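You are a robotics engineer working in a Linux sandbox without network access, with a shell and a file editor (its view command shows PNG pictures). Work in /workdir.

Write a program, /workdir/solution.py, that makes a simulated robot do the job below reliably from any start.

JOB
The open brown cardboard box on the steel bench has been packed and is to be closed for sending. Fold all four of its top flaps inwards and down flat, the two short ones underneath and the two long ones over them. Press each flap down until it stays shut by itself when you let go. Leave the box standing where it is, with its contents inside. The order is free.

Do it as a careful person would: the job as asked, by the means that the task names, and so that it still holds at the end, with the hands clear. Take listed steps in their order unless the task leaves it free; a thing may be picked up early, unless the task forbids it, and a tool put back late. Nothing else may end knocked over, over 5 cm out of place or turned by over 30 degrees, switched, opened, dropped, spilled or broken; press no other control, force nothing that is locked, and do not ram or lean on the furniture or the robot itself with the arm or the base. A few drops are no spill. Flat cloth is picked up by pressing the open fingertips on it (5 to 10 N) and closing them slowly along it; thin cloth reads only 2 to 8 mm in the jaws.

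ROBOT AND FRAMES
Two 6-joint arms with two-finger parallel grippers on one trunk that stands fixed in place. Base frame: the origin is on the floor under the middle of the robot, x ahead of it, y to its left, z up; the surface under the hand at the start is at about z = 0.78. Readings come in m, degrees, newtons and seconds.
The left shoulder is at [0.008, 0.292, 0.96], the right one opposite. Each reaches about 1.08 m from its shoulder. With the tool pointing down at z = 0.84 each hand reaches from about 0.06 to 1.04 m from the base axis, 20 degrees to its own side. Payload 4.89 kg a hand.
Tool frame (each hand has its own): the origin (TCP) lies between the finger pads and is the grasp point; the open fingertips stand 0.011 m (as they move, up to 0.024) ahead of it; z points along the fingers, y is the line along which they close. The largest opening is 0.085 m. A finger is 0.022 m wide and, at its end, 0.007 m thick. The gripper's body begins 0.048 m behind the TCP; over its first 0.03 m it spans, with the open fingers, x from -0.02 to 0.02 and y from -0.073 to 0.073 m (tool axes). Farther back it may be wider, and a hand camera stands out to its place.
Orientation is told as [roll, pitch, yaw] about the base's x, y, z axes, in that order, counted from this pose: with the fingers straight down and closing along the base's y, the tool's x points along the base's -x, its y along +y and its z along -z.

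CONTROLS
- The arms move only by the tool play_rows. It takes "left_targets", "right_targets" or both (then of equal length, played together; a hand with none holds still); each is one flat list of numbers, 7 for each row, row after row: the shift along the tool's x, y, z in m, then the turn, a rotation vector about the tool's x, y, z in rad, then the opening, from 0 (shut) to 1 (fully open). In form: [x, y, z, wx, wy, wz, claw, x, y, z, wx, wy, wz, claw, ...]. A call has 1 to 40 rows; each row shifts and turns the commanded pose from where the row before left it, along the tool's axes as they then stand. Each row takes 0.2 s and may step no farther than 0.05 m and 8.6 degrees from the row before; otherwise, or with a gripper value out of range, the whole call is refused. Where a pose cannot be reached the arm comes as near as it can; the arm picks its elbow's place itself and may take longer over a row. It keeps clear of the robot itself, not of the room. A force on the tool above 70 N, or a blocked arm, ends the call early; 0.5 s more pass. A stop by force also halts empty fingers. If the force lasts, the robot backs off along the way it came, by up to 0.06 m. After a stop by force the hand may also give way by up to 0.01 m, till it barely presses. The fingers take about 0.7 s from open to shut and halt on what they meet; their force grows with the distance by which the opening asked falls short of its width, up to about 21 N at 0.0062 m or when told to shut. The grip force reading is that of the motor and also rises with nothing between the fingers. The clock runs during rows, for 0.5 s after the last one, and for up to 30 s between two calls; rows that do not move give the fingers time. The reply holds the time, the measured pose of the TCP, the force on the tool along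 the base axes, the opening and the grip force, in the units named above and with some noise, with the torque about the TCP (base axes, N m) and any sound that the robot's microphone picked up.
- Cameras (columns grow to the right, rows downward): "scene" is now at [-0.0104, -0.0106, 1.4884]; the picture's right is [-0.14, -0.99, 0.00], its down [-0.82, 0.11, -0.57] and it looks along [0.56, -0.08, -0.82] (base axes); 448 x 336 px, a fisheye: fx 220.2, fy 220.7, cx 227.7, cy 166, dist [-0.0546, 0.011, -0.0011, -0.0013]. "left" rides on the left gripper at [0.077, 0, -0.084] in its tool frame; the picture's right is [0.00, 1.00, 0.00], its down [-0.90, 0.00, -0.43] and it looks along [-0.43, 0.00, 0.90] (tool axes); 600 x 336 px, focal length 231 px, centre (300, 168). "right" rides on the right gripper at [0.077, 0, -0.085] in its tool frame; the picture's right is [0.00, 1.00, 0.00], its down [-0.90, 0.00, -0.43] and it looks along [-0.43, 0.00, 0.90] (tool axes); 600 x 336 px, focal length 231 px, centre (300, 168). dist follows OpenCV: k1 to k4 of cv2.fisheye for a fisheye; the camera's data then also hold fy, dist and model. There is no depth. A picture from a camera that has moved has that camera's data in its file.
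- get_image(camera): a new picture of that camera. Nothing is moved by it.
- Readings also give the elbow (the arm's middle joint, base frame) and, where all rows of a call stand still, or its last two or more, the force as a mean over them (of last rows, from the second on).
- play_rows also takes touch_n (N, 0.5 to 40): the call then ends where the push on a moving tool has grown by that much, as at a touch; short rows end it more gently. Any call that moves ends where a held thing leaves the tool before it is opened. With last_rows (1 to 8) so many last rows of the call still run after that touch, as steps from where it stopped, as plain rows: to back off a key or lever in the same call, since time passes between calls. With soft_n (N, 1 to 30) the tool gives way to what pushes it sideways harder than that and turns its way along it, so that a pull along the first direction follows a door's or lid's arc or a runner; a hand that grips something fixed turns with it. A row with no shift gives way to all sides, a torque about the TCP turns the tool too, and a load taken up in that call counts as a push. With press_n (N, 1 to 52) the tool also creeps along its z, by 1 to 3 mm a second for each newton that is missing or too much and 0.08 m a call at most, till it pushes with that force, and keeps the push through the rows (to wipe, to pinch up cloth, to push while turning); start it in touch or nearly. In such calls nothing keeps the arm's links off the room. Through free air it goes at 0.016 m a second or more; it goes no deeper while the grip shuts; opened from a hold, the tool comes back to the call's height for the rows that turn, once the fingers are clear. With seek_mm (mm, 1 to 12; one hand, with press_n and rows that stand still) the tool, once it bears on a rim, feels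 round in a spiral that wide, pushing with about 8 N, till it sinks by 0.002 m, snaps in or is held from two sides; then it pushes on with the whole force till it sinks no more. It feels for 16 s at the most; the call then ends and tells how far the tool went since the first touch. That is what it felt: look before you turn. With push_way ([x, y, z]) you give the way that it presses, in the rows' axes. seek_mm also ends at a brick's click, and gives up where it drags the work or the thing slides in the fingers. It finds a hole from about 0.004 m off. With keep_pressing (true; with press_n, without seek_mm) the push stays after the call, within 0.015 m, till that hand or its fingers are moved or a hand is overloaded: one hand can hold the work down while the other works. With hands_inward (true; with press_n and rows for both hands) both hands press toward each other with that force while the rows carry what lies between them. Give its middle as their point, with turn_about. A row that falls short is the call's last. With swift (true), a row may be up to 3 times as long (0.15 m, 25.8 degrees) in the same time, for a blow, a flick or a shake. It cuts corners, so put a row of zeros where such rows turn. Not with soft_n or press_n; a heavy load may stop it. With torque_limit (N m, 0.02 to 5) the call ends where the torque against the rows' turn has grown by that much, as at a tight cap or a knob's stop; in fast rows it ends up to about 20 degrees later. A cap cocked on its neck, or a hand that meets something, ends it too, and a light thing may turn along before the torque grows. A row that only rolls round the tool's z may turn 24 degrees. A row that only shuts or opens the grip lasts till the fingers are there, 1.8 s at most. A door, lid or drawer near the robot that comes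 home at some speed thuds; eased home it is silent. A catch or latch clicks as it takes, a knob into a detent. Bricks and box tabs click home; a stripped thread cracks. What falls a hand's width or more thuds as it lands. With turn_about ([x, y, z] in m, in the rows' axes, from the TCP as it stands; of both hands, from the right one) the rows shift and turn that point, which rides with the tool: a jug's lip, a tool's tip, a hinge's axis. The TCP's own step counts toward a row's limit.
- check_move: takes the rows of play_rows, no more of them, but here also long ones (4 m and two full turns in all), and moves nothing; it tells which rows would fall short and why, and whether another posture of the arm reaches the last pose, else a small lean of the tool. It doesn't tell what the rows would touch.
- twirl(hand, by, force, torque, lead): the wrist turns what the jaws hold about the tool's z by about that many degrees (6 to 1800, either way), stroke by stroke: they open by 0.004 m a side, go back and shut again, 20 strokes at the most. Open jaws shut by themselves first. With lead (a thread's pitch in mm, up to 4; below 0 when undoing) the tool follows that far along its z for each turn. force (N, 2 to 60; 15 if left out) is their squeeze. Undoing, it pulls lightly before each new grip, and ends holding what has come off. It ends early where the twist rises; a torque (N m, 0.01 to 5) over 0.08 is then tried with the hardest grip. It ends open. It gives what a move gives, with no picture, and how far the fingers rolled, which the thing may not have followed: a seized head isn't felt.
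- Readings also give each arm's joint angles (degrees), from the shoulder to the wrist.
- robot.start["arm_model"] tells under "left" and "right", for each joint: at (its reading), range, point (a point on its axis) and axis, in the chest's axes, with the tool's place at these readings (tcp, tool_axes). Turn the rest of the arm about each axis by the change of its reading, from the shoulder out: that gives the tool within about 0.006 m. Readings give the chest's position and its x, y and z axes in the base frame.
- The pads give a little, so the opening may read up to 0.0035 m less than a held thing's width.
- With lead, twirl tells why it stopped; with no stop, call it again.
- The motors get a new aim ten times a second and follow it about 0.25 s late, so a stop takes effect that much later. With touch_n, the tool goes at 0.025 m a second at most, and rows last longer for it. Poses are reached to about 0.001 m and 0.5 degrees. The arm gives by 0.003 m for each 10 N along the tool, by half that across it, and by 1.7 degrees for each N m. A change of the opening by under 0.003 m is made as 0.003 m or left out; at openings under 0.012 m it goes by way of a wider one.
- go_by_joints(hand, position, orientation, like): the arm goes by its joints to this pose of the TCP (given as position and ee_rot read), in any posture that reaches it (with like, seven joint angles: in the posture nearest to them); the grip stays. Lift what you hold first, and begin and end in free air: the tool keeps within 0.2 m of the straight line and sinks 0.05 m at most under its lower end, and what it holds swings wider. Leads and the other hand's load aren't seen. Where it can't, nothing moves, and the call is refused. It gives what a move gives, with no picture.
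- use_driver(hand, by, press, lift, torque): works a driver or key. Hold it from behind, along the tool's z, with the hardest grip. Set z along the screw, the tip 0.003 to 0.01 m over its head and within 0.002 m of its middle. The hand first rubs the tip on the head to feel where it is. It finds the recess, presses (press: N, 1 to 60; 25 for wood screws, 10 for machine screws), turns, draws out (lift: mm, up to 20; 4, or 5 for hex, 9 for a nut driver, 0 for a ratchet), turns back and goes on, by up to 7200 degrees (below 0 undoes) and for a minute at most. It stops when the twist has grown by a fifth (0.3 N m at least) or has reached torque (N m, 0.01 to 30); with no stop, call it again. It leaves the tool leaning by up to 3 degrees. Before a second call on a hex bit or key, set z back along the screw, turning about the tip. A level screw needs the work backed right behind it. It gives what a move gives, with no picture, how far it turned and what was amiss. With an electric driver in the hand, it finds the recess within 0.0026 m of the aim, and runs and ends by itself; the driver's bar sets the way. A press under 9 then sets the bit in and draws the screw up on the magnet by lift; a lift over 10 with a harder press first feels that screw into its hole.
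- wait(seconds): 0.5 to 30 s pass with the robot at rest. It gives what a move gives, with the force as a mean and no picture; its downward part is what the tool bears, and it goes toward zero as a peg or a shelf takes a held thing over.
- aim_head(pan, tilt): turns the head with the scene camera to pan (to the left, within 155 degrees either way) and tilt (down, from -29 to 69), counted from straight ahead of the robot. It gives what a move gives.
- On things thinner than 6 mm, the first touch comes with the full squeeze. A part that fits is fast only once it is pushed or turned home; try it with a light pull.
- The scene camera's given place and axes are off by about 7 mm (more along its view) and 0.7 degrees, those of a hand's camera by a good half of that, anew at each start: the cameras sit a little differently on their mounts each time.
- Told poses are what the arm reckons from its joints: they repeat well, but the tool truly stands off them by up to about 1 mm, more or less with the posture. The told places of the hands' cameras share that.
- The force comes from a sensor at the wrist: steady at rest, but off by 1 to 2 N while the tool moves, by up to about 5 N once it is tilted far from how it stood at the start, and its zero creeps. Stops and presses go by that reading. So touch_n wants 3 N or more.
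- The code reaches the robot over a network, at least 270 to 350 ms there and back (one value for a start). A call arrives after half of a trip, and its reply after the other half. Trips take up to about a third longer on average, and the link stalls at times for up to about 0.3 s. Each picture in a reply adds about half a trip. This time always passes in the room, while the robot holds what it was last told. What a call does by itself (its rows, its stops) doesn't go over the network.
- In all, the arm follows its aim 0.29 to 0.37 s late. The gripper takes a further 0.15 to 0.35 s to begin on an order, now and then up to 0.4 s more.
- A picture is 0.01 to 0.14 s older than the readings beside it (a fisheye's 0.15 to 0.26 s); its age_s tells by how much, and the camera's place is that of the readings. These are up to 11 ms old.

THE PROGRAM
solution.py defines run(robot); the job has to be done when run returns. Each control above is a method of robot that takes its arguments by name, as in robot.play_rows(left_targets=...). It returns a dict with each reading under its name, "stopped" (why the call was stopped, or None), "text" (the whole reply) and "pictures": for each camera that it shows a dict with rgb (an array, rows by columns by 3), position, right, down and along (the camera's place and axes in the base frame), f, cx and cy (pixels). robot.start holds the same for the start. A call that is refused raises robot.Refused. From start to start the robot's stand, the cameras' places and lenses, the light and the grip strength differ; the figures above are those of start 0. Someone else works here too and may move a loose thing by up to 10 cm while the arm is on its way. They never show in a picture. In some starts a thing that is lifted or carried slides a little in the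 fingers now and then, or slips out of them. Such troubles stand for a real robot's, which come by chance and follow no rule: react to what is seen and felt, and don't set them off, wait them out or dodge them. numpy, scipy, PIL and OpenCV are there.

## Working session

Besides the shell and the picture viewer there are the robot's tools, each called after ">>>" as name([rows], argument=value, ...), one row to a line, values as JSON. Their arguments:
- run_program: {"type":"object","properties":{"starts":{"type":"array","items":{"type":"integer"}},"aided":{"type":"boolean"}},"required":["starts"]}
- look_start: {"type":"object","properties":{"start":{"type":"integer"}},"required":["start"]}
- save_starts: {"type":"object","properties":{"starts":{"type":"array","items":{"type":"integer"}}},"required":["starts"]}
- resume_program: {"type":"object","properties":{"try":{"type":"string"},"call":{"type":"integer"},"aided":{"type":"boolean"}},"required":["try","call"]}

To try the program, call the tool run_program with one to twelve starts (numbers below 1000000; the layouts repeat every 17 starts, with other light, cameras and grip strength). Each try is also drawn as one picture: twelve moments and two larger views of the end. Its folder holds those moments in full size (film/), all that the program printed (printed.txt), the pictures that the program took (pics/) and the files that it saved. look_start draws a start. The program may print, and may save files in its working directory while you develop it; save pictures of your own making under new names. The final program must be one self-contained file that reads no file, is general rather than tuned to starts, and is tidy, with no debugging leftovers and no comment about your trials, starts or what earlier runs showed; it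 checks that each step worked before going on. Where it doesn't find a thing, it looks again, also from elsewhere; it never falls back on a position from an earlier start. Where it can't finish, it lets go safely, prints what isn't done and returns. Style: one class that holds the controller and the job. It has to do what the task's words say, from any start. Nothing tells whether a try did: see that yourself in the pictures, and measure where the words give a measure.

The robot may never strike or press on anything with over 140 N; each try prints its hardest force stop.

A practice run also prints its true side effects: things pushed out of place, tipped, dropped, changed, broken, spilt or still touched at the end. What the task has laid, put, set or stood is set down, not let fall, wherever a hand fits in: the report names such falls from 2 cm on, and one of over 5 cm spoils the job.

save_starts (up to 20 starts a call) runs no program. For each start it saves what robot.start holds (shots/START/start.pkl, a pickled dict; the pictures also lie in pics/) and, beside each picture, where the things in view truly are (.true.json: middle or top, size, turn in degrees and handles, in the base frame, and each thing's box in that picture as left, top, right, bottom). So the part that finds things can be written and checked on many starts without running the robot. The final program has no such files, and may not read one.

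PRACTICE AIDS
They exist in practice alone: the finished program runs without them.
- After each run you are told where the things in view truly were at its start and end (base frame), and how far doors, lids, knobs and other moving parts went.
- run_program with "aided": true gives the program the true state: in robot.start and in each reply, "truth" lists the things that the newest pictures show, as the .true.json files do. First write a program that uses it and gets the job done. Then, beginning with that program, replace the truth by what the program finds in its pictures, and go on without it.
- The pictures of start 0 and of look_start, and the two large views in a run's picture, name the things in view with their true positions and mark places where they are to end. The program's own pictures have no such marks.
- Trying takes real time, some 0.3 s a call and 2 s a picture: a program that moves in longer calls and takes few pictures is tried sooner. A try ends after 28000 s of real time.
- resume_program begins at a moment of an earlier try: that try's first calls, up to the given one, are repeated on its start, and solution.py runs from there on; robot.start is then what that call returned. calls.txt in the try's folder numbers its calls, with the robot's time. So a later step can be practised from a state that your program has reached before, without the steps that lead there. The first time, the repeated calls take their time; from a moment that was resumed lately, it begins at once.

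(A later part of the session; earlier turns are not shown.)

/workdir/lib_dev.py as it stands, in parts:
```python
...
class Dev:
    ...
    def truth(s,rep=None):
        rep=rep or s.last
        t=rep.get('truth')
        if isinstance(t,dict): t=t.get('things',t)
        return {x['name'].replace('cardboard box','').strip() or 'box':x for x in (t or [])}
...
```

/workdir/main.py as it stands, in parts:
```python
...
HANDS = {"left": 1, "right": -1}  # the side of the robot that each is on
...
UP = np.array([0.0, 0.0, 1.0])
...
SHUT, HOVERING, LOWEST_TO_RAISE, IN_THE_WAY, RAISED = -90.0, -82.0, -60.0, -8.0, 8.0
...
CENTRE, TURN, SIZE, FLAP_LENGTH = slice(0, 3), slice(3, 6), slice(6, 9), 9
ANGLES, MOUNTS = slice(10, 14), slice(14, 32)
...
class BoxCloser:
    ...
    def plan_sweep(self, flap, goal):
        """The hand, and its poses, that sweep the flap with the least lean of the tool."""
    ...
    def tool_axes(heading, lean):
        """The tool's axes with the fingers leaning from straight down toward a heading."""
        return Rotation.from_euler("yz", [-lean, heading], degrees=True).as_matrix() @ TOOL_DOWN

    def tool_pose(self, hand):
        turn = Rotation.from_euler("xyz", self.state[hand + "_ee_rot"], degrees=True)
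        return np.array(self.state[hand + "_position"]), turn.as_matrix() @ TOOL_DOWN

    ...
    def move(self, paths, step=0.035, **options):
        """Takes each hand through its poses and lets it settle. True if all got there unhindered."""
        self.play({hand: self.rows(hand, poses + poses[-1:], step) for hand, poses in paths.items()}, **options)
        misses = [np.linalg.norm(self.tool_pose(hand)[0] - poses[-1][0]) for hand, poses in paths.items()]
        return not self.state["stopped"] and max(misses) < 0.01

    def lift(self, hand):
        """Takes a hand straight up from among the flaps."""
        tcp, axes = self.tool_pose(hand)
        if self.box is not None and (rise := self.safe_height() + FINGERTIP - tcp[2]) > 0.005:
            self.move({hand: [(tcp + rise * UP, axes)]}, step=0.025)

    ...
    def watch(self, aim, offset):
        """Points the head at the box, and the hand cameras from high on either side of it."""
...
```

```bash
cd /workdir && cat exp3.py && cat lib_dev.py && for s in 12 13 14; do echo == $s; cat runs/007_start$s/calls.txt | tr '\n' ';'; echo; cat runs/007_start$s/printed.txt | cut -c1-200 | head -40; done
```

```text
import pickle
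def run(robot):
    d=Dev(robot); log=[]
    T=d.truth()
    robot.aim_head(pan=0,tilt=45)
    rng=np.random.default_rng(int(robot.start['left_position'][0]*1e4))
    def ctr(T): return (np.array(T['back flap']['pivot'])+T['front flap']['pivot'])/2
    def view(h,c):
        s=1 if h=='left' else -1
        R=Rot.from_euler('x',-s*37,degrees=True).as_matrix()@rpy2R([0,0,-s*90])
        return (c+np.array([0,s*0.38,0.37]),R)
    def look(tag):
        pics={};T={}
        for cam in ('scene','left','right'):
            r=robot.get_image(camera=cam); pics[cam]=r['pictures'][cam]; T.update(d.truth(r))
        if log: T={**log[-1]['truth'],**T}
        log.append(dict(tag=tag,pics=pics,truth=T,read={k:v for k,v in d.last.items() if k not in('pictures','truth')}))
        return T
    c=ctr(T)
    d.go(left=[view('left',c)],right=[view('right',c)],claw=0,still=2)
    T=look('open')
    # shove the box to get other poses: right hand pushes the right wall at its near end
    push=rng.uniform(0.02,0.07)
    d.go(right=[(c+[-0.13,-0.22,0.25],R0),(c+[-0.13,-0.22,-0.10],R0)],step=0.03)
    d.go(right=[(c+[-0.13,-0.22,-0.10],rpy2R([0,0,90]))],step=0.03)
    d.go(right=[(c+[-0.13,-0.15+push,-0.10],rpy2R([0,0,90]))],step=0.005)
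    d.go(right=[(c+[-0.13,-0.25,-0.10],None),(c+[-0.13,-0.25,0.25],None),view('right',c)],step=0.03,still=2)
    T=look('shoved')
    for name,h in (('right flap','left'),('left flap','right'),('back flap','left'),('front flap','right')):
        for goal in (rng.uniform(-55,-15),rng.uniform(-80,-68),rng.uniform(-85,-81),-90):
            f=T[name]; piv=np.array(f['pivot']); ax=np.array(f['axis'])
            out=np.cross(ax,[0,0,1]); out[2]=0; out/=np.linalg.norm(out)
            def P(a,r=0.10,off=0.013):
                a=np.radians(a)
                return piv+out*(r*np.sin(a)+off*np.cos(a))+np.array([0,0,r*np.cos(a)+0.026])
            yaw={'right flap':0,'left flap':0,'back flap':-90,'front flap':90}[name]
            tilt=25 if name=='right flap' else 0
            def O(t): return Rot.from_euler('y',-t,degrees=True).as_matrix()@rpy2R([0,0,yaw])
            def TL(a): return O(tilt*max(0,min(1,(a+70)/70)))
            pre=P(f['now']+20); top=pre.copy(); top[2]=piv[2]+0.137+0.06
            d.go(**{h:[(top,O(tilt)),(pre,TL(f['now']+20))]},step=0.03)
            d.go(**{h:[(P(a),TL(a)) for a in np.linspace(f['now']+16,max(goal,-86),12)]},step=0.015,still=1)
            if goal==-90: d.go(**{h:[(P(-90)-[0,0,0.02],O(0))]},step=0.002,touch_n=5)
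            q=d.cmd[h][0].copy(); q[2]=piv[2]+0.137+0.08
            d.go(**{h:[(q,None),view(h,c)]},still=2)
            T=look(name+' part')
    pickle.dump(log,open('log.pkl','wb'))
import numpy as np, time
from scipy.spatial.transform import Rotation as Rot
R0=np.diag([-1.,1.,-1.])
def rpy2R(a): return Rot.from_euler('xyz',a,degrees=True).as_matrix()@R0
class Dev:
    def __init__(s,robot):
        s.r=robot; s.last=robot.start; s.cmd={}; s.claw={}
        for h in ('left','right'):
            s.sync(h); s.claw[h]=min(1,s.last[h+'_finger_gap']/0.085)
    def sync(s,h): s.cmd[h]=(np.array(s.last[h+'_position'],float),rpy2R(s.last[h+'_ee_rot']))
    def rows(s,h,ways,step,claw):
        p,R=s.cmd[h]; out=[]
        for q,Q in ways:
            q=np.array(q,float); Q=R if Q is None else Q
            rv=Rot.from_matrix(R.T@Q).as_rotvec()
            n=max(1,int(np.ceil(max(np.linalg.norm(q-p)/step,np.linalg.norm(rv)/0.14)-1e-9)))
            d=(q-p)/n; dR=Rot.from_rotvec(rv/n).as_matrix()
            for i in range(n):
                out.append(list(R.T@d)+list(rv/n)+[claw]); R=R@dR
            p=q
        return out,(p,R)
    def go(s,left=None,right=None,step=0.04,claw=None,still=0,**kw):
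        rr={};end={}
        for h,w in (('left',left),('right',right)):
            if w is not None:
                if claw is not None: s.claw[h]=claw
                rr[h],end[h]=s.rows(h,w,step,s.claw[h])
        n=max(len(v) for v in rr.values())+still
        for h in rr: rr[h]+=[[0]*6+[s.claw[h]]]*(n-len(rr[h]))
        for i in range(0,n,40):
            s.last=s.r.play_rows(**{h+'_targets':[float(x) for row in v[i:i+40] for x in row] for h,v in rr.items()},**kw)
            if s.last['stopped']: break
        for h in rr:
            s.cmd[h]=end[h]
            if s.last['stopped']: s.sync(h)
        return s.last
    def truth(s,rep=None):
        rep=rep or s.last
        t=rep.get('truth')
        if isinstance(t,dict): t=t.get('things',t)
        return {x['name'].replace('cardboard box','').strip() or 'box':x for x in (t or [])}
    def say(s,tag,h,pic='scene'):
        L=s.last
        rep=s.r.get_image(camera=pic) if pic else L
        T=s.truth(rep)
        print(tag,'t',L['t'],'p',L[h+'_position'],'err',np.round(np.array(L[h+'_position'])-s.cmd[h][0],4).tolist(),'F',L[h+'_contact_force'],{k[:5]:(v.get('now')) for k,v in T.items() if k!='box'},[v['pivot'] for k,v in T.items() if k in('left flap','right flap')])
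        return T
== 12
1 1.5 s aim_head;2 5.4 s play_rows;3 5.8 s get_image;4 6.4 s get_image;5 7.0 s get_image;6 13.0 s play_rows;7 16.4 s play_rows;8 22.2 s play_rows;9 28.7 s play_rows;10 29.0 s get_image;11 29.6 s get_image;12 30.2 s get_image;13 35.5 s play_rows;14 39.1 s play_rows;15 43.5 s play_rows;16 43.9 s get_image;17 44.5 s get_image;18 45.1 s get_image;19 50.2 s play_rows;20 53.9 s play_rows;21 58.8 s play_rows;22 59.2 s get_image;23 59.7 s get_image;24 60.3 s get_image;25 65.4 s play_rows;26 69.0 s play_rows;27 73.9 s play_rows;28 74.2 s get_image;29 74.9 s get_image;30 75.6 s get_image;31 80.7 s play_rows;32 84.4 s play_rows;33 87.0 s play_rows;34 91.8 s play_rows;35 92.2 s get_image;36 92.8 s get_image;37 93.4 s get_image;38 99.2 s play_rows;39 102.9 s play_rows;40 107.5 s play_rows;41 108.0 s get_image;42 108.6 s get_image;43 109.3 s get_image;44 114.9 s play_rows;45 118.5 s play_rows;46 123.3 s play_rows;47 123.7 s get_image;48 124.3 s get_image;49 124.8 s get_image;50 130.3 s play_rows;51 133.9 s play_rows;52 138.9 s play_rows;53 139.3 s get_image;54 139.9 s get_image;55 140.5 s get_image;56 146.1 s play_rows;57 149.8 s play_rows;58 152.2 s play_rows;59 157.3 s play_rows;60 157.7 s get_image;61 158.4 s get_image;62 158.9 s get_image;63 162.4 s play_rows;64 166.0 s play_rows;65 169.7 s play_rows;66 170.1 s get_image;67 170.7 s get_image;68 171.3 s get_image;69 175.2 s play_rows;70 178.8 s play_rows;71 183.1 s play_rows;72 183.5 s get_image;73 184.0 s get_image;74 184.6 s get_image;75 188.9 s play_rows;76 192.6 s play_rows;77 196.8 s play_rows;78 197.3 s get_image;79 197.9 s get_image;80 198.4 s get_image;81 202.8 s play_rows;82 206.5 s play_rows;83 208.9 s play_rows;84 213.2 s play_rows;85 213.7 s get_image;86 214.2 s get_image;87 214.8 s get_image;88 218.8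 s play_rows;89 222.4 s play_rows;90 226.4 s play_rows;91 226.9 s get_image;92 227.5 s get_image;93 228.1 s get_image;94 232.3 s play_rows;95 235.9 s play_rows;96 240.7 s play_rows;97 241.2 s get_image;98 241.7 s get_image;99 242.3 s get_image;100 247.1 s play_rows;101 250.8 s play_rows;102 255.4 s play_rows;103 255.8 s get_image;104 256.4 s get_image;105 257.0 s get_image;106 262.1 s play_rows;107 265.7 s play_rows;108 268.2 s play_rows;109 272.9 s play_rows;110 273.3 s get_image;111 273.9 s get_image;112 274.5 s get_image;
== 13
1 1.4 s aim_head;2 5.1 s play_rows;3 5.4 s get_image;4 5.9 s get_image;5 6.3 s get_image;6 12.2 s play_rows;7 15.6 s play_rows;8 21.9 s play_rows;9 28.4 s play_rows;10 28.8 s get_image;11 29.2 s get_image;12 29.7 s get_image;13 34.8 s play_rows;14 38.4 s play_rows;15 42.7 s play_rows;16 43.0 s get_image;17 43.5 s get_image;18 43.9 s get_image;19 48.8 s play_rows;20 52.4 s play_rows;21 57.1 s play_rows;22 57.4 s get_image;23 57.9 s get_image;24 58.4 s get_image;25 63.1 s play_rows;26 66.6 s play_rows;27 71.3 s play_rows;28 71.6 s get_image;29 72.1 s get_image;30 72.6 s get_image;31 77.5 s play_rows;32 81.0 s play_rows;33 83.5 s play_rows;34 88.2 s play_rows;35 88.5 s get_image;36 89.0 s get_image;37 89.5 s get_image;38 95.2 s play_rows;39 98.7 s play_rows;40 103.5 s play_rows;41 103.8 s get_image;42 104.2 s get_image;43 104.7 s get_image;44 110.2 s play_rows;45 113.8 s play_rows;46 118.5 s play_rows;47 118.8 s get_image;48 119.3 s get_image;49 119.8 s get_image;50 125.2 s play_rows;51 128.8 s play_rows;52 133.7 s play_rows;53 134.0 s get_image;54 134.5 s get_image;55 135.0 s get_image;56 140.7 s play_rows;57 144.2 s play_rows;58 146.3 s play_rows;59 151.2 s play_rows;60 151.5 s get_image;61 152.0 s get_image;62 152.5 s get_image;63 155.8 s play_rows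;64 159.3 s play_rows;65 163.1 s play_rows;66 163.4 s get_image;67 163.8 s get_image;68 164.3 s get_image;69 168.0 s play_rows;70 171.5 s play_rows;71 175.5 s play_rows;72 175.8 s get_image;73 176.2 s get_image;74 176.7 s get_image;75 180.8 s play_rows;76 184.3 s play_rows;77 188.5 s play_rows;78 188.8 s get_image;79 189.2 s get_image;80 189.7 s get_image;81 194.0 s play_rows;82 197.6 s play_rows;83 199.8 s play_rows;84 203.9 s play_rows;85 204.2 s get_image;86 204.7 s get_image;87 205.2 s get_image;88 209.1 s play_rows;89 212.6 s play_rows;90 217.0 s play_rows;91 217.3 s get_image;92 217.8 s get_image;93 218.2 s get_image;94 222.7 s play_rows;95 226.3 s play_rows;96 230.8 s play_rows;97 231.1 s get_image;98 231.6 s get_image;99 232.1 s get_image;100 236.8 s play_rows;101 240.3 s play_rows;102 244.8 s play_rows;103 245.1 s get_image;104 245.6 s get_image;105 246.1 s get_image;106 251.2 s play_rows;107 254.7 s play_rows;108 257.0 s play_rows;109 261.5 s play_rows;110 261.8 s get_image;111 262.3 s get_image;112 262.8 s get_image;
== 14
1 1.2 s aim_head;2 5.0 s play_rows;3 5.3 s get_image;4 5.7 s get_image;5 6.2 s get_image;6 12.1 s play_rows;7 15.4 s play_rows;8 21.0 s play_rows;9 27.3 s play_rows;10 27.6 s get_image;11 28.1 s get_image;12 28.5 s get_image;13 33.6 s play_rows;14 37.1 s play_rows;15 41.4 s play_rows;16 41.8 s get_image;17 42.2 s get_image;18 42.6 s get_image;19 47.5 s play_rows;20 51.1 s play_rows;21 55.7 s play_rows;22 56.0 s get_image;23 56.4 s get_image;24 56.9 s get_image;25 61.8 s play_rows;26 65.3 s play_rows;27 70.1 s play_rows;28 70.4 s get_image;29 70.8 s get_image;30 71.3 s get_image;31 76.2 s play_rows;32 79.8 s play_rows;33 82.2 s play_rows;34 87.2 s play_rows;35 87.5 s get_image;36 88.0 s get_image;37 88.4 s get_image;38 93.9 s play_rows;39 97.5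 s play_rows;40 102.0 s play_rows;41 102.3 s get_image;42 102.8 s get_image;43 103.3 s get_image;44 108.8 s play_rows;45 112.5 s play_rows;46 117.5 s play_rows;47 117.8 s get_image;48 118.3 s get_image;49 118.7 s get_image;50 124.2 s play_rows;51 127.8 s play_rows;52 132.7 s play_rows;53 133.0 s get_image;54 133.4 s get_image;55 133.9 s get_image;56 139.4 s play_rows;57 143.0 s play_rows;58 145.2 s play_rows;59 150.2 s play_rows;60 150.5 s get_image;61 150.9 s get_image;62 151.4 s get_image;63 154.7 s play_rows;64 158.3 s play_rows;65 162.1 s play_rows;66 162.4 s get_image;67 162.8 s get_image;68 163.3 s get_image;69 167.2 s play_rows;70 170.7 s play_rows;71 174.9 s play_rows;72 175.3 s get_image;73 175.7 s get_image;74 176.2 s get_image;75 180.3 s play_rows;76 183.9 s play_rows;77 188.1 s play_rows;78 188.4 s get_image;79 188.8 s get_image;80 189.3 s get_image;81 193.6 s play_rows;82 197.1 s play_rows;83 199.5 s play_rows;84 203.7 s play_rows;85 204.0 s get_image;86 204.5 s get_image;87 204.9 s get_image;88 208.8 s play_rows;89 212.3 s play_rows;90 216.1 s play_rows;91 216.4 s get_image;92 216.9 s get_image;93 217.3 s get_image;94 221.4 s play_rows;95 225.0 s play_rows;96 229.3 s play_rows;97 229.7 s get_image;98 230.1 s get_image;99 230.6 s get_image;100 235.3 s play_rows;101 238.8 s play_rows;102 243.3 s play_rows;103 243.7 s get_image;104 244.2 s get_image;105 244.6 s get_image;106 249.5 s play_rows;107 253.0 s play_rows;108 255.2 s play_rows;109 259.8 s play_rows;110 260.1 s get_image;111 260.5 s get_image;112 261.0 s get_image;
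```

```bash
cd /workdir && python3 - <<'E'
from PIL import Image
ims=[]
for s in range(101,109):
    im=Image.open(f'runs/009_start{s}/film.png').crop((0,600,1280,1000)).resize((640,200))
    ims.append(im)
sheet=Image.new('RGB',(1280,800))
for i,im in enumerate(ims): sheet.paste(im,((i%2)*640,(i//2)*200))
sheet.save('ends_a.png')
E
```

```text
(no output)
```

View /workdir/ends_a.png

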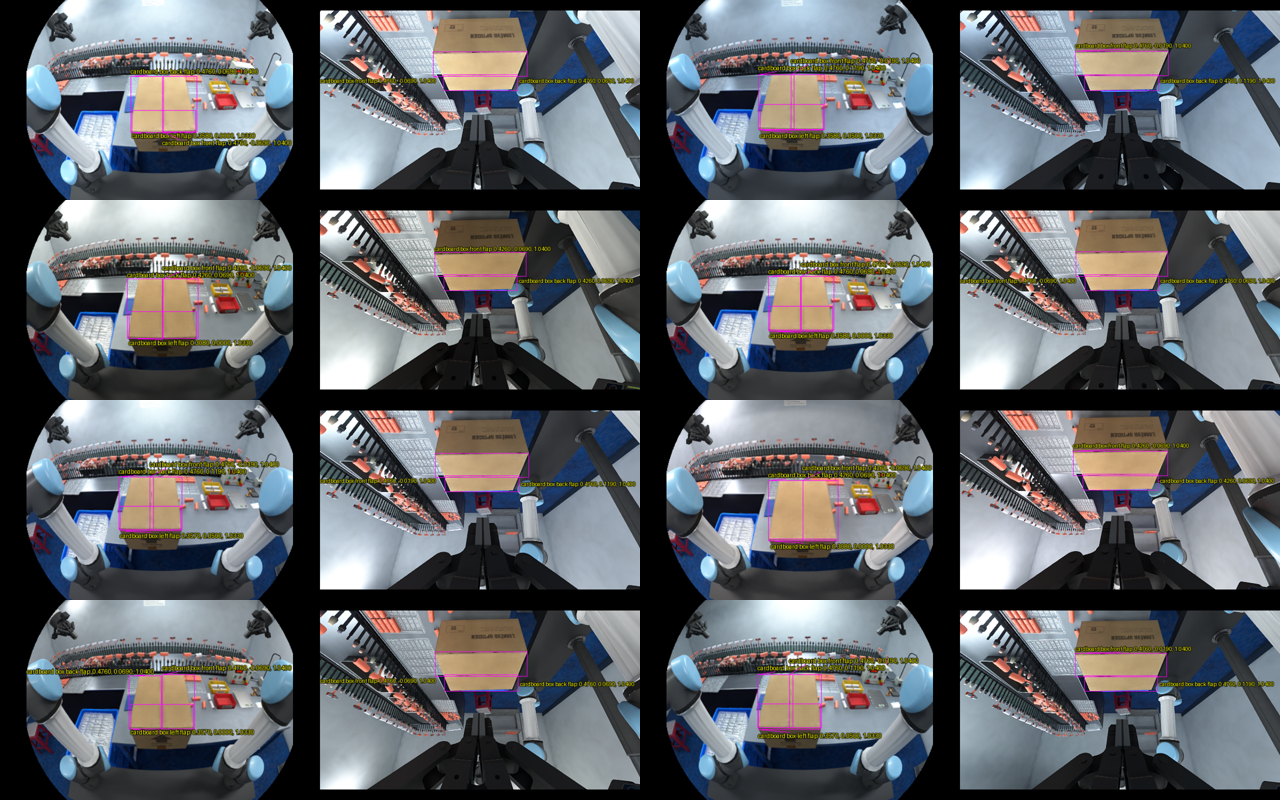

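```bash
cd /workdir && cat > harness.py <<'E'


# ======================================================== practice harness (never part of the final file)
import time


class Spy:
    """Passes calls on and notes what the replies say."""
    def __init__(self, robot):
        self.r = robot; self.start = robot.start; self.Refused = robot.Refused; self.truth = {}
    def __getattr__(self, name):
        fn = getattr(self.r, name)
        def call(**kw):
            rep = fn(**kw)
            t = rep.get("truth")
            if isinstance(t, dict): t = t.get("things", t)
            for x in t or []:
                self.truth[x["name"].replace("cardboard box", "").strip() or "box"] = x
            if name == "play_rows" and (rep["stopped"] or "thud" in rep["text"] or "press_n" in kw):
                hand = "left" if "left_targets" in kw else "right"
                print("   ", rep["t"], hand, {k: v for k, v in kw.items() if "targets" not in k}, str(rep["stopped"])[:40],
                      rep[hand + "_position"], rep[hand + "_contact_force"], "THUD" if "thud" in rep["text"] else "")
            if name == "check_move" and "fall short" in rep["text"]:
                print("    check: short")
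            return rep
        return call


class Tester(BoxCloser):
    events = {}
    def __init__(self, robot):
        super().__init__(Spy(robot)); self.count = {}
    def fire(self, name):
        self.count[name] = self.count.get(name, 0) + 1
        action = self.events.get((name, self.count[name]))
        if action:
            print("  EVENT", name, self.count[name]); action(self)
    def survey(self, first=0):
        super().survey(first)
        T = self.robot.truth
        true = [T.get(k, {}).get("now") for k in ("right flap", "back flap", "left flap", "front flap")]
        mid = np.round((np.array(T["back flap"]["pivot"]) + T["front flap"]["pivot"]) / 2, 3) if "back flap" in T and "front flap" in T else None
        print("survey", np.round(self.box[CENTRE], 3), "yaw", round(self.box[5], 1), np.round(self.box[ANGLES]), "true", mid, true)
        self.fire("survey")
    def turn_flap(self, flap, goal):
        print(" turn", flap, goal); super().turn_flap(flap, goal)
    def box_stands_still(self, hand):
        self.working = hand
        self.fire("before_check")
        still = super().box_stands_still(hand)
        if not still: print("  box moved")
        self.fire("after_check")
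        return still


def pretend_moved(dx, dy):
    """The model is put off by minus that much before planning: as if the box had been moved since."""
    def action(job):
        job.box[0] -= dx; job.box[1] -= dy
    return action


def shove(side, distance, hand=None, off=0.0):
    """A hand really pushes the wall on that side of the box inward."""
    def action(job):
        h = hand or [x for x in HANDS if x != job.working][0]
        back = job.tool_pose(h)
        hinges, outs, spans, up = job.hinges(job.box)
        out = outs[side]; at = hinges[side] + off * spans[side] / np.linalg.norm(spans[side])
        heading = np.degrees(np.arctan2(-out[1], -out[0]))
        axes = job.tool_axes(heading, 30)
        if side == 2: axes = job.tool_axes(0, 0); axes = Rotation.from_euler("y", -12, degrees=True).as_matrix() @ job.tool_axes(90, 0)
        p = at + (0.06 if side == 2 else 0.04) * out - 0.13 * UP
        top = np.r_[p[:2] + 0.02 * out[:2], 1.27]
        job.move({h: [(top, axes), (p, axes)]}, step=0.03)
        job.move({h: [(p - ((0.045 if side == 2 else 0.025) + distance) * out, axes)]}, step=0.005)
        job.move({h: [(p, axes), (top, axes), back]}, step=0.03)
    return action


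def fold(flap, angle):
    """A flap is really pushed part way in."""
    def action(job):
        hand, poses = job.plan_sweep(flap, SHUT)
        angles = np.linspace(job.box[ANGLES][flap], HOVERING, 14)
        job.move({hand: poses[:2] + [p for p, a in zip(poses[2:], angles) if a >= angle]}, step=0.015)
        job.lift(hand)
        job.watch(job.box[CENTRE], 0)
    return action


def afresh(*actions):
    def action(job):
        for a in actions: a(job)
        job.box = None
        job.survey()
    return action


def run(robot):
    job = Tester(robot)
    job.events = SCENARIO(robot)
    job.run()
E
cat > scen.py <<'E'

def SCENARIO(robot):
    return {}
E
cat main.py harness.py scen.py > solution.py
```

```text
(no output)
```

>>> resume_program(try="007_start12", call=9, aided=true)

```text
start 12: the program ran to its end; ended at 188 s after 68 calls; force stops 0; side effects: none; picture: runs/010_start12/film.png
truly, at the start (base frame, m): cardboard box left flap middle [0.279, 0.049, 1.099], turned to 7.1 degrees (shut -90.0, open 60.0); cardboard box right flap middle [0.668, 0.051, 1.107], turned to 5.5 degrees (shut -90.0, open 60.0); cardboard box back flap middle [0.474, 0.193, 1.108], turned to 5.3 degrees (shut -90.0, open 60.0); cardboard box front flap middle [0.475, -0.093, 1.108], turned to 5.0 degrees (shut -90.0, open 60.0); cardboard box middle [0.478, 0.05, 0.921], turned 0.0 degrees
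truly, at the end (base frame, m): cardboard box left flap middle [0.385, 0.136, 1.033], turned to -90.0 degrees (shut -90.0, open 60.0); cardboard box right flap middle [0.613, 0.069, 1.038], turned to -90.0 degrees (shut -90.0, open 60.0); cardboard box back flap middle [0.518, 0.169, 1.04], turned to -90.0 degrees (shut -90.0, open 60.0); cardboard box front flap middle [0.479, 0.037, 1.04], turned to -90.0 degrees (shut -90.0, open 60.0)
truly, parts that move: cardboard box left flap turns from -90 (shut) to 60 (open) degrees: 7.1 at the start, -90 to 7.1 on the way, -90 at the end; cardboard box right flap turns from -90 (shut) to 60 (open) degrees: 5.5 at the start, -90 to 5.6 on the way, -90 at the end; cardboard box back flap turns from -90 (shut) to 60 (open) degrees: 5.3 at the start, -90 to 5.5 on the way, -90 at the end; cardboard box front flap turns from -90 (shut) to 60 (open) degrees: 5 at the start, -90 to 5 on the way, -90 at the end
survey [0.499 0.108 1.044] yaw -16.8 [7. 8. 8. 4.] true [0.499 0.103 1.04 ] [5.5, 5.4, 7.1, 1.1]
 turn 2 -90.0
    66.5 left {'touch_n': 5} stopped in row 25 (left hand): the force [0.412, 0.1331, 1.0589] [-0.1, 0.6, 1.1] 
    68.8 left {'press_n': 6} None [0.4121, 0.1331, 1.0587] [-0.8, 1.0, 7.3] 
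survey [0.5   0.108 1.045] yaw -16.8 [  7.   8. -90.   3.] true [0.499 0.103 1.04 ] [5.6, 5.4, -90.0, 1.1]
 turn 0 -90.0
    check: short
    105.8 left {'touch_n': 5} stopped in row 27 (left hand): the force [0.5862, 0.0813, 1.0623] [-0.1, -0.3, 0.4] 
    108.0 left {'press_n': 6} None [0.5863, 0.0814, 1.0619] [-0.4, 0.2, 5.8] 
survey [0.5   0.108 1.046] yaw -16.8 [-90.   7. -90.   3.] true [0.499 0.103 1.04 ] [-90.0, 5.5, -90.0, 1.1]
 turn 3 -90.0
    141.8 right {'touch_n': 5} stopped in row 22 (right hand): the forc [0.4892, 0.0708, 1.0653] [0.0, 0.2, 1.0] 
    144.1 right {'press_n': 6} None [0.4892, 0.0708, 1.0651] [0.0, -0.4, 6.1] 
survey [0.5   0.108 1.046] yaw -16.9 [-90.   8. -90. -90.] true [0.499 0.103 1.04 ] [-90.0, 5.5, -90.0, -90.0]
 turn 1 -90.0
    177.4 left {'touch_n': 5} stopped in row 23 (left hand): the force [0.5103, 0.1448, 1.0649] [-0.4, 0.4, 1.0] 
    179.6 left {'press_n': 6} None [0.5105, 0.145, 1.0648] [-1.1, 0.5, 7.0] 
survey [0.501 0.108 1.046] yaw -16.9 [-90. -90. -90. -90.] true [0.499 0.103 1.04 ] [-90.0, -90.0, -90.0, -90.0]
The box is closed: all four flaps lie flat, the short ones underneath.
```

```bash
cd /workdir && python3 - <<'E'
import pickle
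keys={s:tuple(pickle.load(open(f'shots/{s}/start.pkl','rb'))['left_position']) for s in range(17)}
open('keys.py','w').write('\nKEYS = %r\n\ndef which(robot):\n    return min(KEYS, key=lambda s: np.linalg.norm(np.array(KEYS[s]) - robot.start["left_position"]))\n' % keys)
print(keys)
E
cat > scen.py <<'E'

def SCENARIO(robot):
    s = which(robot); print("scenario", s)
    return {
        0: {("survey", 1): pretend_moved(0.07, 0.06), ("survey", 3): pretend_moved(0.0, -0.1), ("survey", 5): pretend_moved(-0.09, 0.03), ("survey", 7): pretend_moved(0.0, 0.02)},
        2: {("survey", 1): shove(2, 0.10, "right")},
        3: {("survey", 1): afresh(fold(1, -35))},
        4: {("before_check", 2): shove(1, 0.05), ("after_check", 8): shove(1, 0.04)},
    }[s]
E
cat main.py harness.py keys.py scen.py > solution.py
```

```text
{0: (0.3553, 0.1552, 1.3321), 1: (0.3685, 0.1228, 1.2852), 2: (0.4197, 0.2208, 1.2845), 3: (0.3241, 0.2133, 1.3196), 4: (0.3599, 0.1446, 1.2847), 5: (0.3443, 0.1788, 1.3053), 6: (0.3441, 0.18, 1.3361), 7: (0.366, 0.1272, 1.3361), 8: (0.3698, 0.1152, 1.3192), 9: (0.3385, 0.1896, 1.3217), 10: (0.4182, 0.2218, 1.2852), 11: (0.3616, 0.1406, 1.2849), 12: (0.3457, 0.1752, 1.2846), 13: (0.3611, 0.1431, 1.3349), 14: (0.3534, 0.1586, 1.2843), 15: (0.3688, 0.1194, 1.2848), 16: (0.3483, 0.1715, 1.3328)}
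```

>>> run_program(starts=[0,2,3,4], aided=true)

```text
start 0: the program ran to its end; ended at 199 s after 101 calls; force stops 0; side effects: none; picture: runs/011_start0/film.png
truly, at the start (base frame, m): cardboard box left flap middle [0.279, 0.049, 1.099], turned to 7.1 degrees (shut -90.0, open 60.0); cardboard box right flap middle [0.668, 0.051, 1.107], turned to 5.5 degrees (shut -90.0, open 60.0); cardboard box back flap middle [0.474, 0.194, 1.108], turned to 5.3 degrees (shut -90.0, open 60.0); cardboard box front flap middle [0.475, -0.093, 1.108], turned to 5.0 degrees (shut -90.0, open 60.0)
truly, at the end (base frame, m): cardboard box left flap middle [0.358, 0.05, 1.033], turned to -90.0 degrees (shut -90.0, open 60.0); cardboard box back flap middle [0.476, 0.119, 1.04], turned to -90.0 degrees (shut -90.0, open 60.0); cardboard box front flap middle [0.476, -0.019, 1.04], turned to -90.0 degrees (shut -90.0, open 60.0)
truly, parts that move: cardboard box left flap turns from -90 (shut) to 60 (open) degrees: 7.1 at the start, -90 to 7.2 on the way, -90 at the end; cardboard box right flap turns from -90 (shut) to 60 (open) degrees: 5.5 at the start, -90 to 5.5 on the way, -90 at the end; cardboard box back flap turns from -90 (shut) to 60 (open) degrees: 5.3 at the start, -90 to 5.5 on the way, -90 at the end; cardboard box front flap turns from -90 (shut) to 60 (open) degrees: 5 at the start, -90 to 5.1 on the way, -90 at the end
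scenario 0
survey [0.479 0.053 1.046] yaw 0.6 [7. 8. 8. 8.] true [0.476 0.05  1.04 ] [5.5, 5.3, 7.1, 5.0]
  EVENT survey 1
 turn 2 -90.0
  box moved
survey [0.48  0.055 1.047] yaw 0.7 [8. 8. 8. 8.] true [0.476 0.05  1.04 ] [5.5, 5.3, 7.1, 5.0]
 turn 0 -90.0
    check: short
    47.6 left {'touch_n': 5} stopped in row 29 (left hand): the force [0.5685, 0.0547, 1.0625] [0.4, -0.3, 1.5] 
    49.7 left {'press_n': 6} None [0.5687, 0.0548, 1.0622] [0.4, 0.4, 6.9] 
survey [0.481 0.053 1.048] yaw 0.8 [-90.   8.   8.   7.] true [0.476 0.05  1.04 ] [-90.0, 5.4, 7.2, 5.1]
  EVENT survey 3
 turn 2 -90.0
  box moved
survey [0.481 0.053 1.048] yaw 0.3 [-90.   8.   8.   7.] true [0.476 0.05  1.04 ] [-90.0, 5.4, 7.2, 5.1]
 turn 2 -90.0
    98.8 left {'touch_n': 5} stopped in row 28 (left hand): the force [0.3924, 0.0521, 1.0591] [0.3, -0.6, 2.1] 
    101.0 left {'press_n': 12} None [0.3923, 0.052, 1.0588] [-0.7, -0.2, 10.7] 
survey [0.48  0.054 1.049] yaw 0.3 [-90.   8. -90.   7.] true [0.476 0.05  1.04 ] [-90.0, 5.4, -90.0, 5.1]
  EVENT survey 5
 turn 1 -90.0
  box moved
survey [0.48  0.055 1.049] yaw 0.6 [-90.   8. -90.   8.] true [0.476 0.05  1.04 ] [-90.0, 5.4, -90.0, 5.1]
 turn 3 -90.0
    144.7 right {'touch_n': 5} stopped in row 26 (right hand): the forc [0.4806, 0.0185, 1.0656] [0.3, 0.0, 1.2] 
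    146.9 right {'press_n': 6} None [0.4806, 0.0185, 1.0654] [-0.1, -0.3, 6.1] 
survey [0.481 0.056 1.049] yaw 0.5 [-90.   8. -90. -90.] true [0.476 0.05  1.04 ] [-90.0, 5.5, -90.0, -90.0]
  EVENT survey 7
 turn 1 -90.0
  box moved
survey [0.481 0.057 1.049] yaw 0.4 [-90.   8. -90. -90.] true [0.476 0.05  1.04 ] [-90.0, 5.5, -90.0, -90.0]
 turn 1 -90.0
    188.7 left {'touch_n': 5} stopped in row 28 (left hand): the force [0.4805, 0.0941, 1.0653] [1.0, -0.5, 1.2] 
    190.9 left {'press_n': 12} None [0.4806, 0.094, 1.0651] [-1.2, 3.1, 11.6] 
survey [0.481 0.057 1.049] yaw 0.8 [-90. -90. -90. -90.] true [0.476 0.05  1.04 ] [-90.0, -90.0, -90.0, -90.0]
The box is closed: all four flaps lie flat, the short ones underneath.

start 2: the program ran to its end; ended at 189 s after 81 calls; force stops 0; side effects: bench cover was pushed out of place; bench cover was pushed out of place; carton was pushed out of place; picture: runs/011_start2/film.png
truly, at the start (base frame, m): cardboard box left flap middle [0.279, -0.001, 1.099], turned to 7.1 degrees (shut -90.0, open 60.0); cardboard box right flap middle [0.668, 0.001, 1.107], turned to 5.5 degrees (shut -90.0, open 60.0); cardboard box back flap middle [0.474, 0.143, 1.108], turned to 5.3 degrees (shut -90.0, open 60.0); cardboard box front flap middle [0.475, -0.143, 1.108], turned to 5.0 degrees (shut -90.0, open 60.0); cardboard box middle [0.478, 0.0, 0.921], turned 0.0 degrees
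truly, at the end (base frame, m): cardboard box left flap middle [0.495, 0.001, 1.035], turned to -90.0 degrees (shut -90.0, open 60.0); cardboard box back flap middle [0.603, 0.086, 1.041], turned to -90.0 degrees (shut -90.0, open 60.0); cardboard box front flap middle [0.622, -0.05, 1.041], turned to -90.0 degrees (shut -90.0, open 60.0)
truly, parts that move: cardboard box left flap turns from -90 (shut) to 60 (open) degrees: 7.1 at the start, -90 to 7.1 on the way, -90 at the end; cardboard box right flap turns from -90 (shut) to 60 (open) degrees: 5.5 at the start, -90 to 5.5 on the way, -90 at the end; cardboard box back flap turns from -90 (shut) to 60 (open) degrees: 5.3 at the start, -90 to 5.5 on the way, -90 at the end; cardboard box front flap turns from -90 (shut) to 60 (open) degrees: 5 at the start, -90 to 5 on the way, -90 at the end; jig spindle 11 turns from 0 (shut) to 360 (open) degrees: 0 at the start, 0 to 0 on the way, 0 at the end; jig spindle 10 turns from 0 (shut) to 360 (open) degrees: -0 at the start, -0 to -0 on the way, -0 at the end; chain link slides from 0 (shut) to 1000 (open) mm: -0 at the start, -0 to -0 on the way, -0 at the end
scenario 2
survey [ 0.479 -0.     1.045] yaw 0.3 [7. 8. 8. 8.] true [0.476 0.    1.04 ] [5.5, 5.3, 7.1, 5.0]
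  EVENT survey 1
 turn 2 -90.0
  box moved
survey [0.617 0.019 1.045] yaw 7.9 [ 7.  8. -1.  8.] true [0.612 0.018 1.041] [4.4, 5.4, -2.9, 4.4]
 turn 0 -90.0
    check: short
    check: short
    check: short
    check: short
    73.2 left {'touch_n': 5} stopped in row 27 (left hand): the force [0.7044, 0.0321, 1.063] [-1.4, -0.2, 1.1] THUD
    75.3 left {'press_n': 6} None [0.7045, 0.0317, 1.0627] [-1.2, 1.3, 6.1] 
survey [0.619 0.019 1.046] yaw 8.4 [-90.   8.  -1.   7.] true [0.612 0.018 1.041] [-90.0, 5.4, -2.9, 4.4]
 turn 2 -90.0
    109.3 right {'touch_n': 5} stopped in row 27 (right hand): the forc [0.5313, 0.0074, 1.0604] [-0.4, 0.4, 0.5] 
    111.5 right {'press_n': 9} None [0.5313, 0.0073, 1.0601] [-1.9, 0.8, 7.8] 
survey [0.619 0.02  1.047] yaw 8.1 [-90.   8. -90.   7.] true [0.612 0.018 1.041] [-90.0, 5.5, -90.0, 4.5]
 turn 1 -90.0
    144.4 left {'touch_n': 5} stopped in row 22 (left hand): the force [0.6137, 0.0568, 1.0665] [-0.5, -0.4, 1.7] 
    146.6 left {'press_n': 6} None [0.6139, 0.0573, 1.0662] [-0.3, 0.2, 7.1] 
survey [0.619 0.02  1.047] yaw 8.4 [-90. -90. -90.   7.] true [0.613 0.018 1.041] [-90.0, -90.0, -90.0, 4.5]
 turn 3 -90.0
    179.2 right {'touch_n': 5} stopped in row 23 (right hand): the forc [0.6243, -0.0175, 1.0661] [-0.3, 0.2, 1.5] 
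    181.4 right {'press_n': 6} None [0.6243, -0.0175, 1.0659] [-0.5, 0.0, 5.8] 
survey [0.618 0.019 1.047] yaw 8.3 [-90. -90. -90. -90.] true [0.612 0.018 1.041] [-90.0, -90.0, -90.0, -90.0]
The box is closed: all four flaps lie flat, the short ones underneath.

start 3: the program ran to its end; ended at 195 s after 90 calls; force stops 0; side effects: none; picture: runs/011_start3/film.png
truly, at the start (base frame, m): cardboard box left flap middle [0.279, 0.049, 1.099], turned to 7.1 degrees (shut -90.0, open 60.0); cardboard box right flap middle [0.668, 0.051, 1.107], turned to 5.5 degrees (shut -90.0, open 60.0); cardboard box back flap middle [0.474, 0.194, 1.108], turned to 5.3 degrees (shut -90.0, open 60.0); cardboard box front flap middle [0.475, -0.093, 1.108], turned to 5.0 degrees (shut -90.0, open 60.0)
truly, at the end (base frame, m): cardboard box left flap middle [0.358, 0.05, 1.033], turned to -90.0 degrees (shut -90.0, open 60.0); cardboard box back flap middle [0.476, 0.119, 1.04], turned to -90.0 degrees (shut -90.0, open 60.0); cardboard box front flap middle [0.476, -0.019, 1.04], turned to -90.0 degrees (shut -90.0, open 60.0)
truly, parts that move: cardboard box left flap turns from -90 (shut) to 60 (open) degrees: 7.1 at the start, -90 to 7.1 on the way, -90 at the end; cardboard box right flap turns from -90 (shut) to 60 (open) degrees: 5.5 at the start, -90 to 5.5 on the way, -90 at the end; cardboard box back flap turns from -90 (shut) to 60 (open) degrees: 5.3 at the start, -90 to 9.9 on the way, -90 at the end; cardboard box front flap turns from -90 (shut) to 60 (open) degrees: 5 at the start, -90 to 5.2 on the way, -90 at the end
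scenario 3
survey [0.477 0.055 1.044] yaw 0.5 [7. 8. 8. 8.] true [0.476 0.05  1.04 ] [5.5, 5.3, 7.1, 5.0]
  EVENT survey 1
survey [0.476 0.054 1.043] yaw 0.9 [  7. -32.   8.   8.] true [0.476 0.05  1.04 ] [5.5, -32.8, 7.1, 5.0]
 turn 1 8.0
survey [0.477 0.055 1.044] yaw 0.5 [ 7. 12.  8.  8.] true [0.476 0.05  1.04 ] [5.5, 9.6, 7.1, 5.1]
 turn 2 -90.0
    78.7 left {'touch_n': 5} stopped in row 25 (left hand): the force [0.3876, 0.055, 1.0591] [-0.1, 0.5, 1.3] 
    80.9 left {'press_n': 6} None [0.3875, 0.055, 1.0589] [-0.5, 0.8, 5.6] 
survey [0.477 0.056 1.045] yaw 0.3 [  7.  12. -90.   8.] true [0.476 0.05  1.04 ] [5.5, 9.7, -90.0, 5.1]
 turn 0 -90.0
    check: short
    116.0 left {'touch_n': 5} stopped in row 26 (left hand): the force [0.5652, 0.0568, 1.0625] [-0.6, -0.1, 1.6] 
    118.2 left {'press_n': 6} None [0.5655, 0.057, 1.0622] [-1.1, 0.7, 6.4] 
survey [0.478 0.056 1.046] yaw 0.3 [-90.  12. -90.   7.] true [0.476 0.05  1.04 ] [-90.0, 9.8, -90.0, 5.2]
 turn 3 -90.0
    150.9 right {'touch_n': 5} stopped in row 23 (right hand): the forc [0.4783, 0.0175, 1.0654] [-0.1, 0.0, 1.4] 
    153.1 right {'press_n': 6} None [0.4783, 0.0175, 1.0653] [-0.3, -0.2, 5.2] 
survey [0.479 0.056 1.046] yaw 0.3 [-90.  12. -90. -90.] true [0.476 0.05  1.04 ] [-90.0, 9.9, -90.0, -90.0]
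 turn 1 -90.0
    185.3 left {'touch_n': 5} stopped in row 23 (left hand): the force [0.4779, 0.0947, 1.0654] [-0.6, -0.1, 1.4] 
    187.4 left {'press_n': 9} None [0.478, 0.0947, 1.0652] [-1.4, 0.9, 9.1] 
survey [0.479 0.056 1.046] yaw 0.5 [-90. -90. -90. -90.] true [0.476 0.05  1.04 ] [-90.0, -90.0, -90.0, -90.0]
The box is closed: all four flaps lie flat, the short ones underneath.

start 4: the program ran to its end; ended at 200 s after 90 calls; force stops 0; side effects: none; picture: runs/011_start4/film.png
truly, at the start (base frame, m): cardboard box left flap middle [0.229, -0.001, 1.099], turned to 7.1 degrees (shut -90.0, open 60.0); cardboard box right flap middle [0.618, 0.001, 1.107], turned to 5.5 degrees (shut -90.0, open 60.0); cardboard box back flap middle [0.424, 0.143, 1.108], turned to 5.3 degrees (shut -90.0, open 60.0); cardboard box front flap middle [0.425, -0.143, 1.108], turned to 5.0 degrees (shut -90.0, open 60.0); cardboard box middle [0.428, 0.0, 0.921], turned 0.0 degrees
truly, at the end (base frame, m): cardboard box left flap middle [0.308, 0.0, 1.033], turned to -90.0 degrees (shut -90.0, open 60.0); cardboard box back flap middle [0.426, 0.069, 1.04], turned to -90.0 degrees (shut -90.0, open 60.0); cardboard box front flap middle [0.426, -0.069, 1.04], turned to -90.0 degrees (shut -90.0, open 60.0)
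truly, parts that move: cardboard box left flap turns from -90 (shut) to 60 (open) degrees: 7.1 at the start, -90 to 7.2 on the way, -90 at the end; cardboard box right flap turns from -90 (shut) to 60 (open) degrees: 5.5 at the start, -90 to 5.5 on the way, -90 at the end; cardboard box back flap turns from -90 (shut) to 60 (open) degrees: 5.3 at the start, -90 to 5.4 on the way, -90 at the end; cardboard box front flap turns from -90 (shut) to 60 (open) degrees: 5 at the start, -90 to 5.2 on the way, -90 at the end
scenario 4
survey [0.425 0.003 1.044] yaw 0.3 [7. 8. 8. 8.] true [0.426 0.    1.04 ] [5.5, 5.3, 7.1, 5.0]
 turn 2 -90.0
  EVENT before_check 2
survey [0.425 0.003 1.044] yaw 0.3 [7. 8. 8. 8.] true [0.426 0.    1.04 ] [5.5, 5.3, 7.1, 5.0]
 turn 0 -90.0
    check: short
    70.0 left {'touch_n': 5} stopped in row 25 (left hand): the force [0.5151, 0.0034, 1.0626] [-0.4, -0.1, 1.0] 
    72.2 left {'press_n': 6} None [0.5153, 0.0036, 1.0622] [-0.9, 0.8, 6.7] 
survey [0.426 0.003 1.045] yaw 0.2 [-90.   8.   8.   7.] true [0.426 0.    1.04 ] [-90.0, 5.4, 7.2, 5.1]
 turn 2 -90.0
    108.0 left {'touch_n': 5} stopped in row 27 (left hand): the force [0.3363, 0.0016, 1.0589] [0.5, 0.3, 0.9] 
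    110.2 left {'press_n': 9} None [0.3362, 0.0014, 1.0586] [-0.7, 1.2, 9.1] 
survey [0.426 0.004 1.046] yaw 0.3 [-90.   8. -90.   7.] true [0.426 0.    1.04 ] [-90.0, 5.4, -90.0, 5.1]
 turn 1 -90.0
  EVENT after_check 8
    155.1 left {'touch_n': 5} stopped in row 24 (left hand): the force [0.4256, 0.0419, 1.0653] [-0.2, 0.2, 0.9] 
    157.3 left {'press_n': 6} None [0.4257, 0.042, 1.0651] [-0.5, 0.5, 4.7] 
survey [0.427 0.004 1.046] yaw 0.3 [-90. -90. -90.   7.] true [0.426 0.    1.04 ] [-90.0, -90.0, -90.0, 5.2]
 turn 3 -90.0
    190.0 right {'touch_n': 5} stopped in row 22 (right hand): the forc [0.4273, -0.0348, 1.0653] [-0.7, -0.1, 0.8] 
    192.2 right {'press_n': 6} None [0.4274, -0.0348, 1.0652] [-0.9, -0.7, 6.7] 
survey [0.426 0.004 1.046] yaw 0.1 [-90. -90. -90. -90.] true [0.426 0.    1.04 ] [-90.0, -90.0, -90.0, -90.0]
The box is closed: all four flaps lie flat, the short ones underneath.
```

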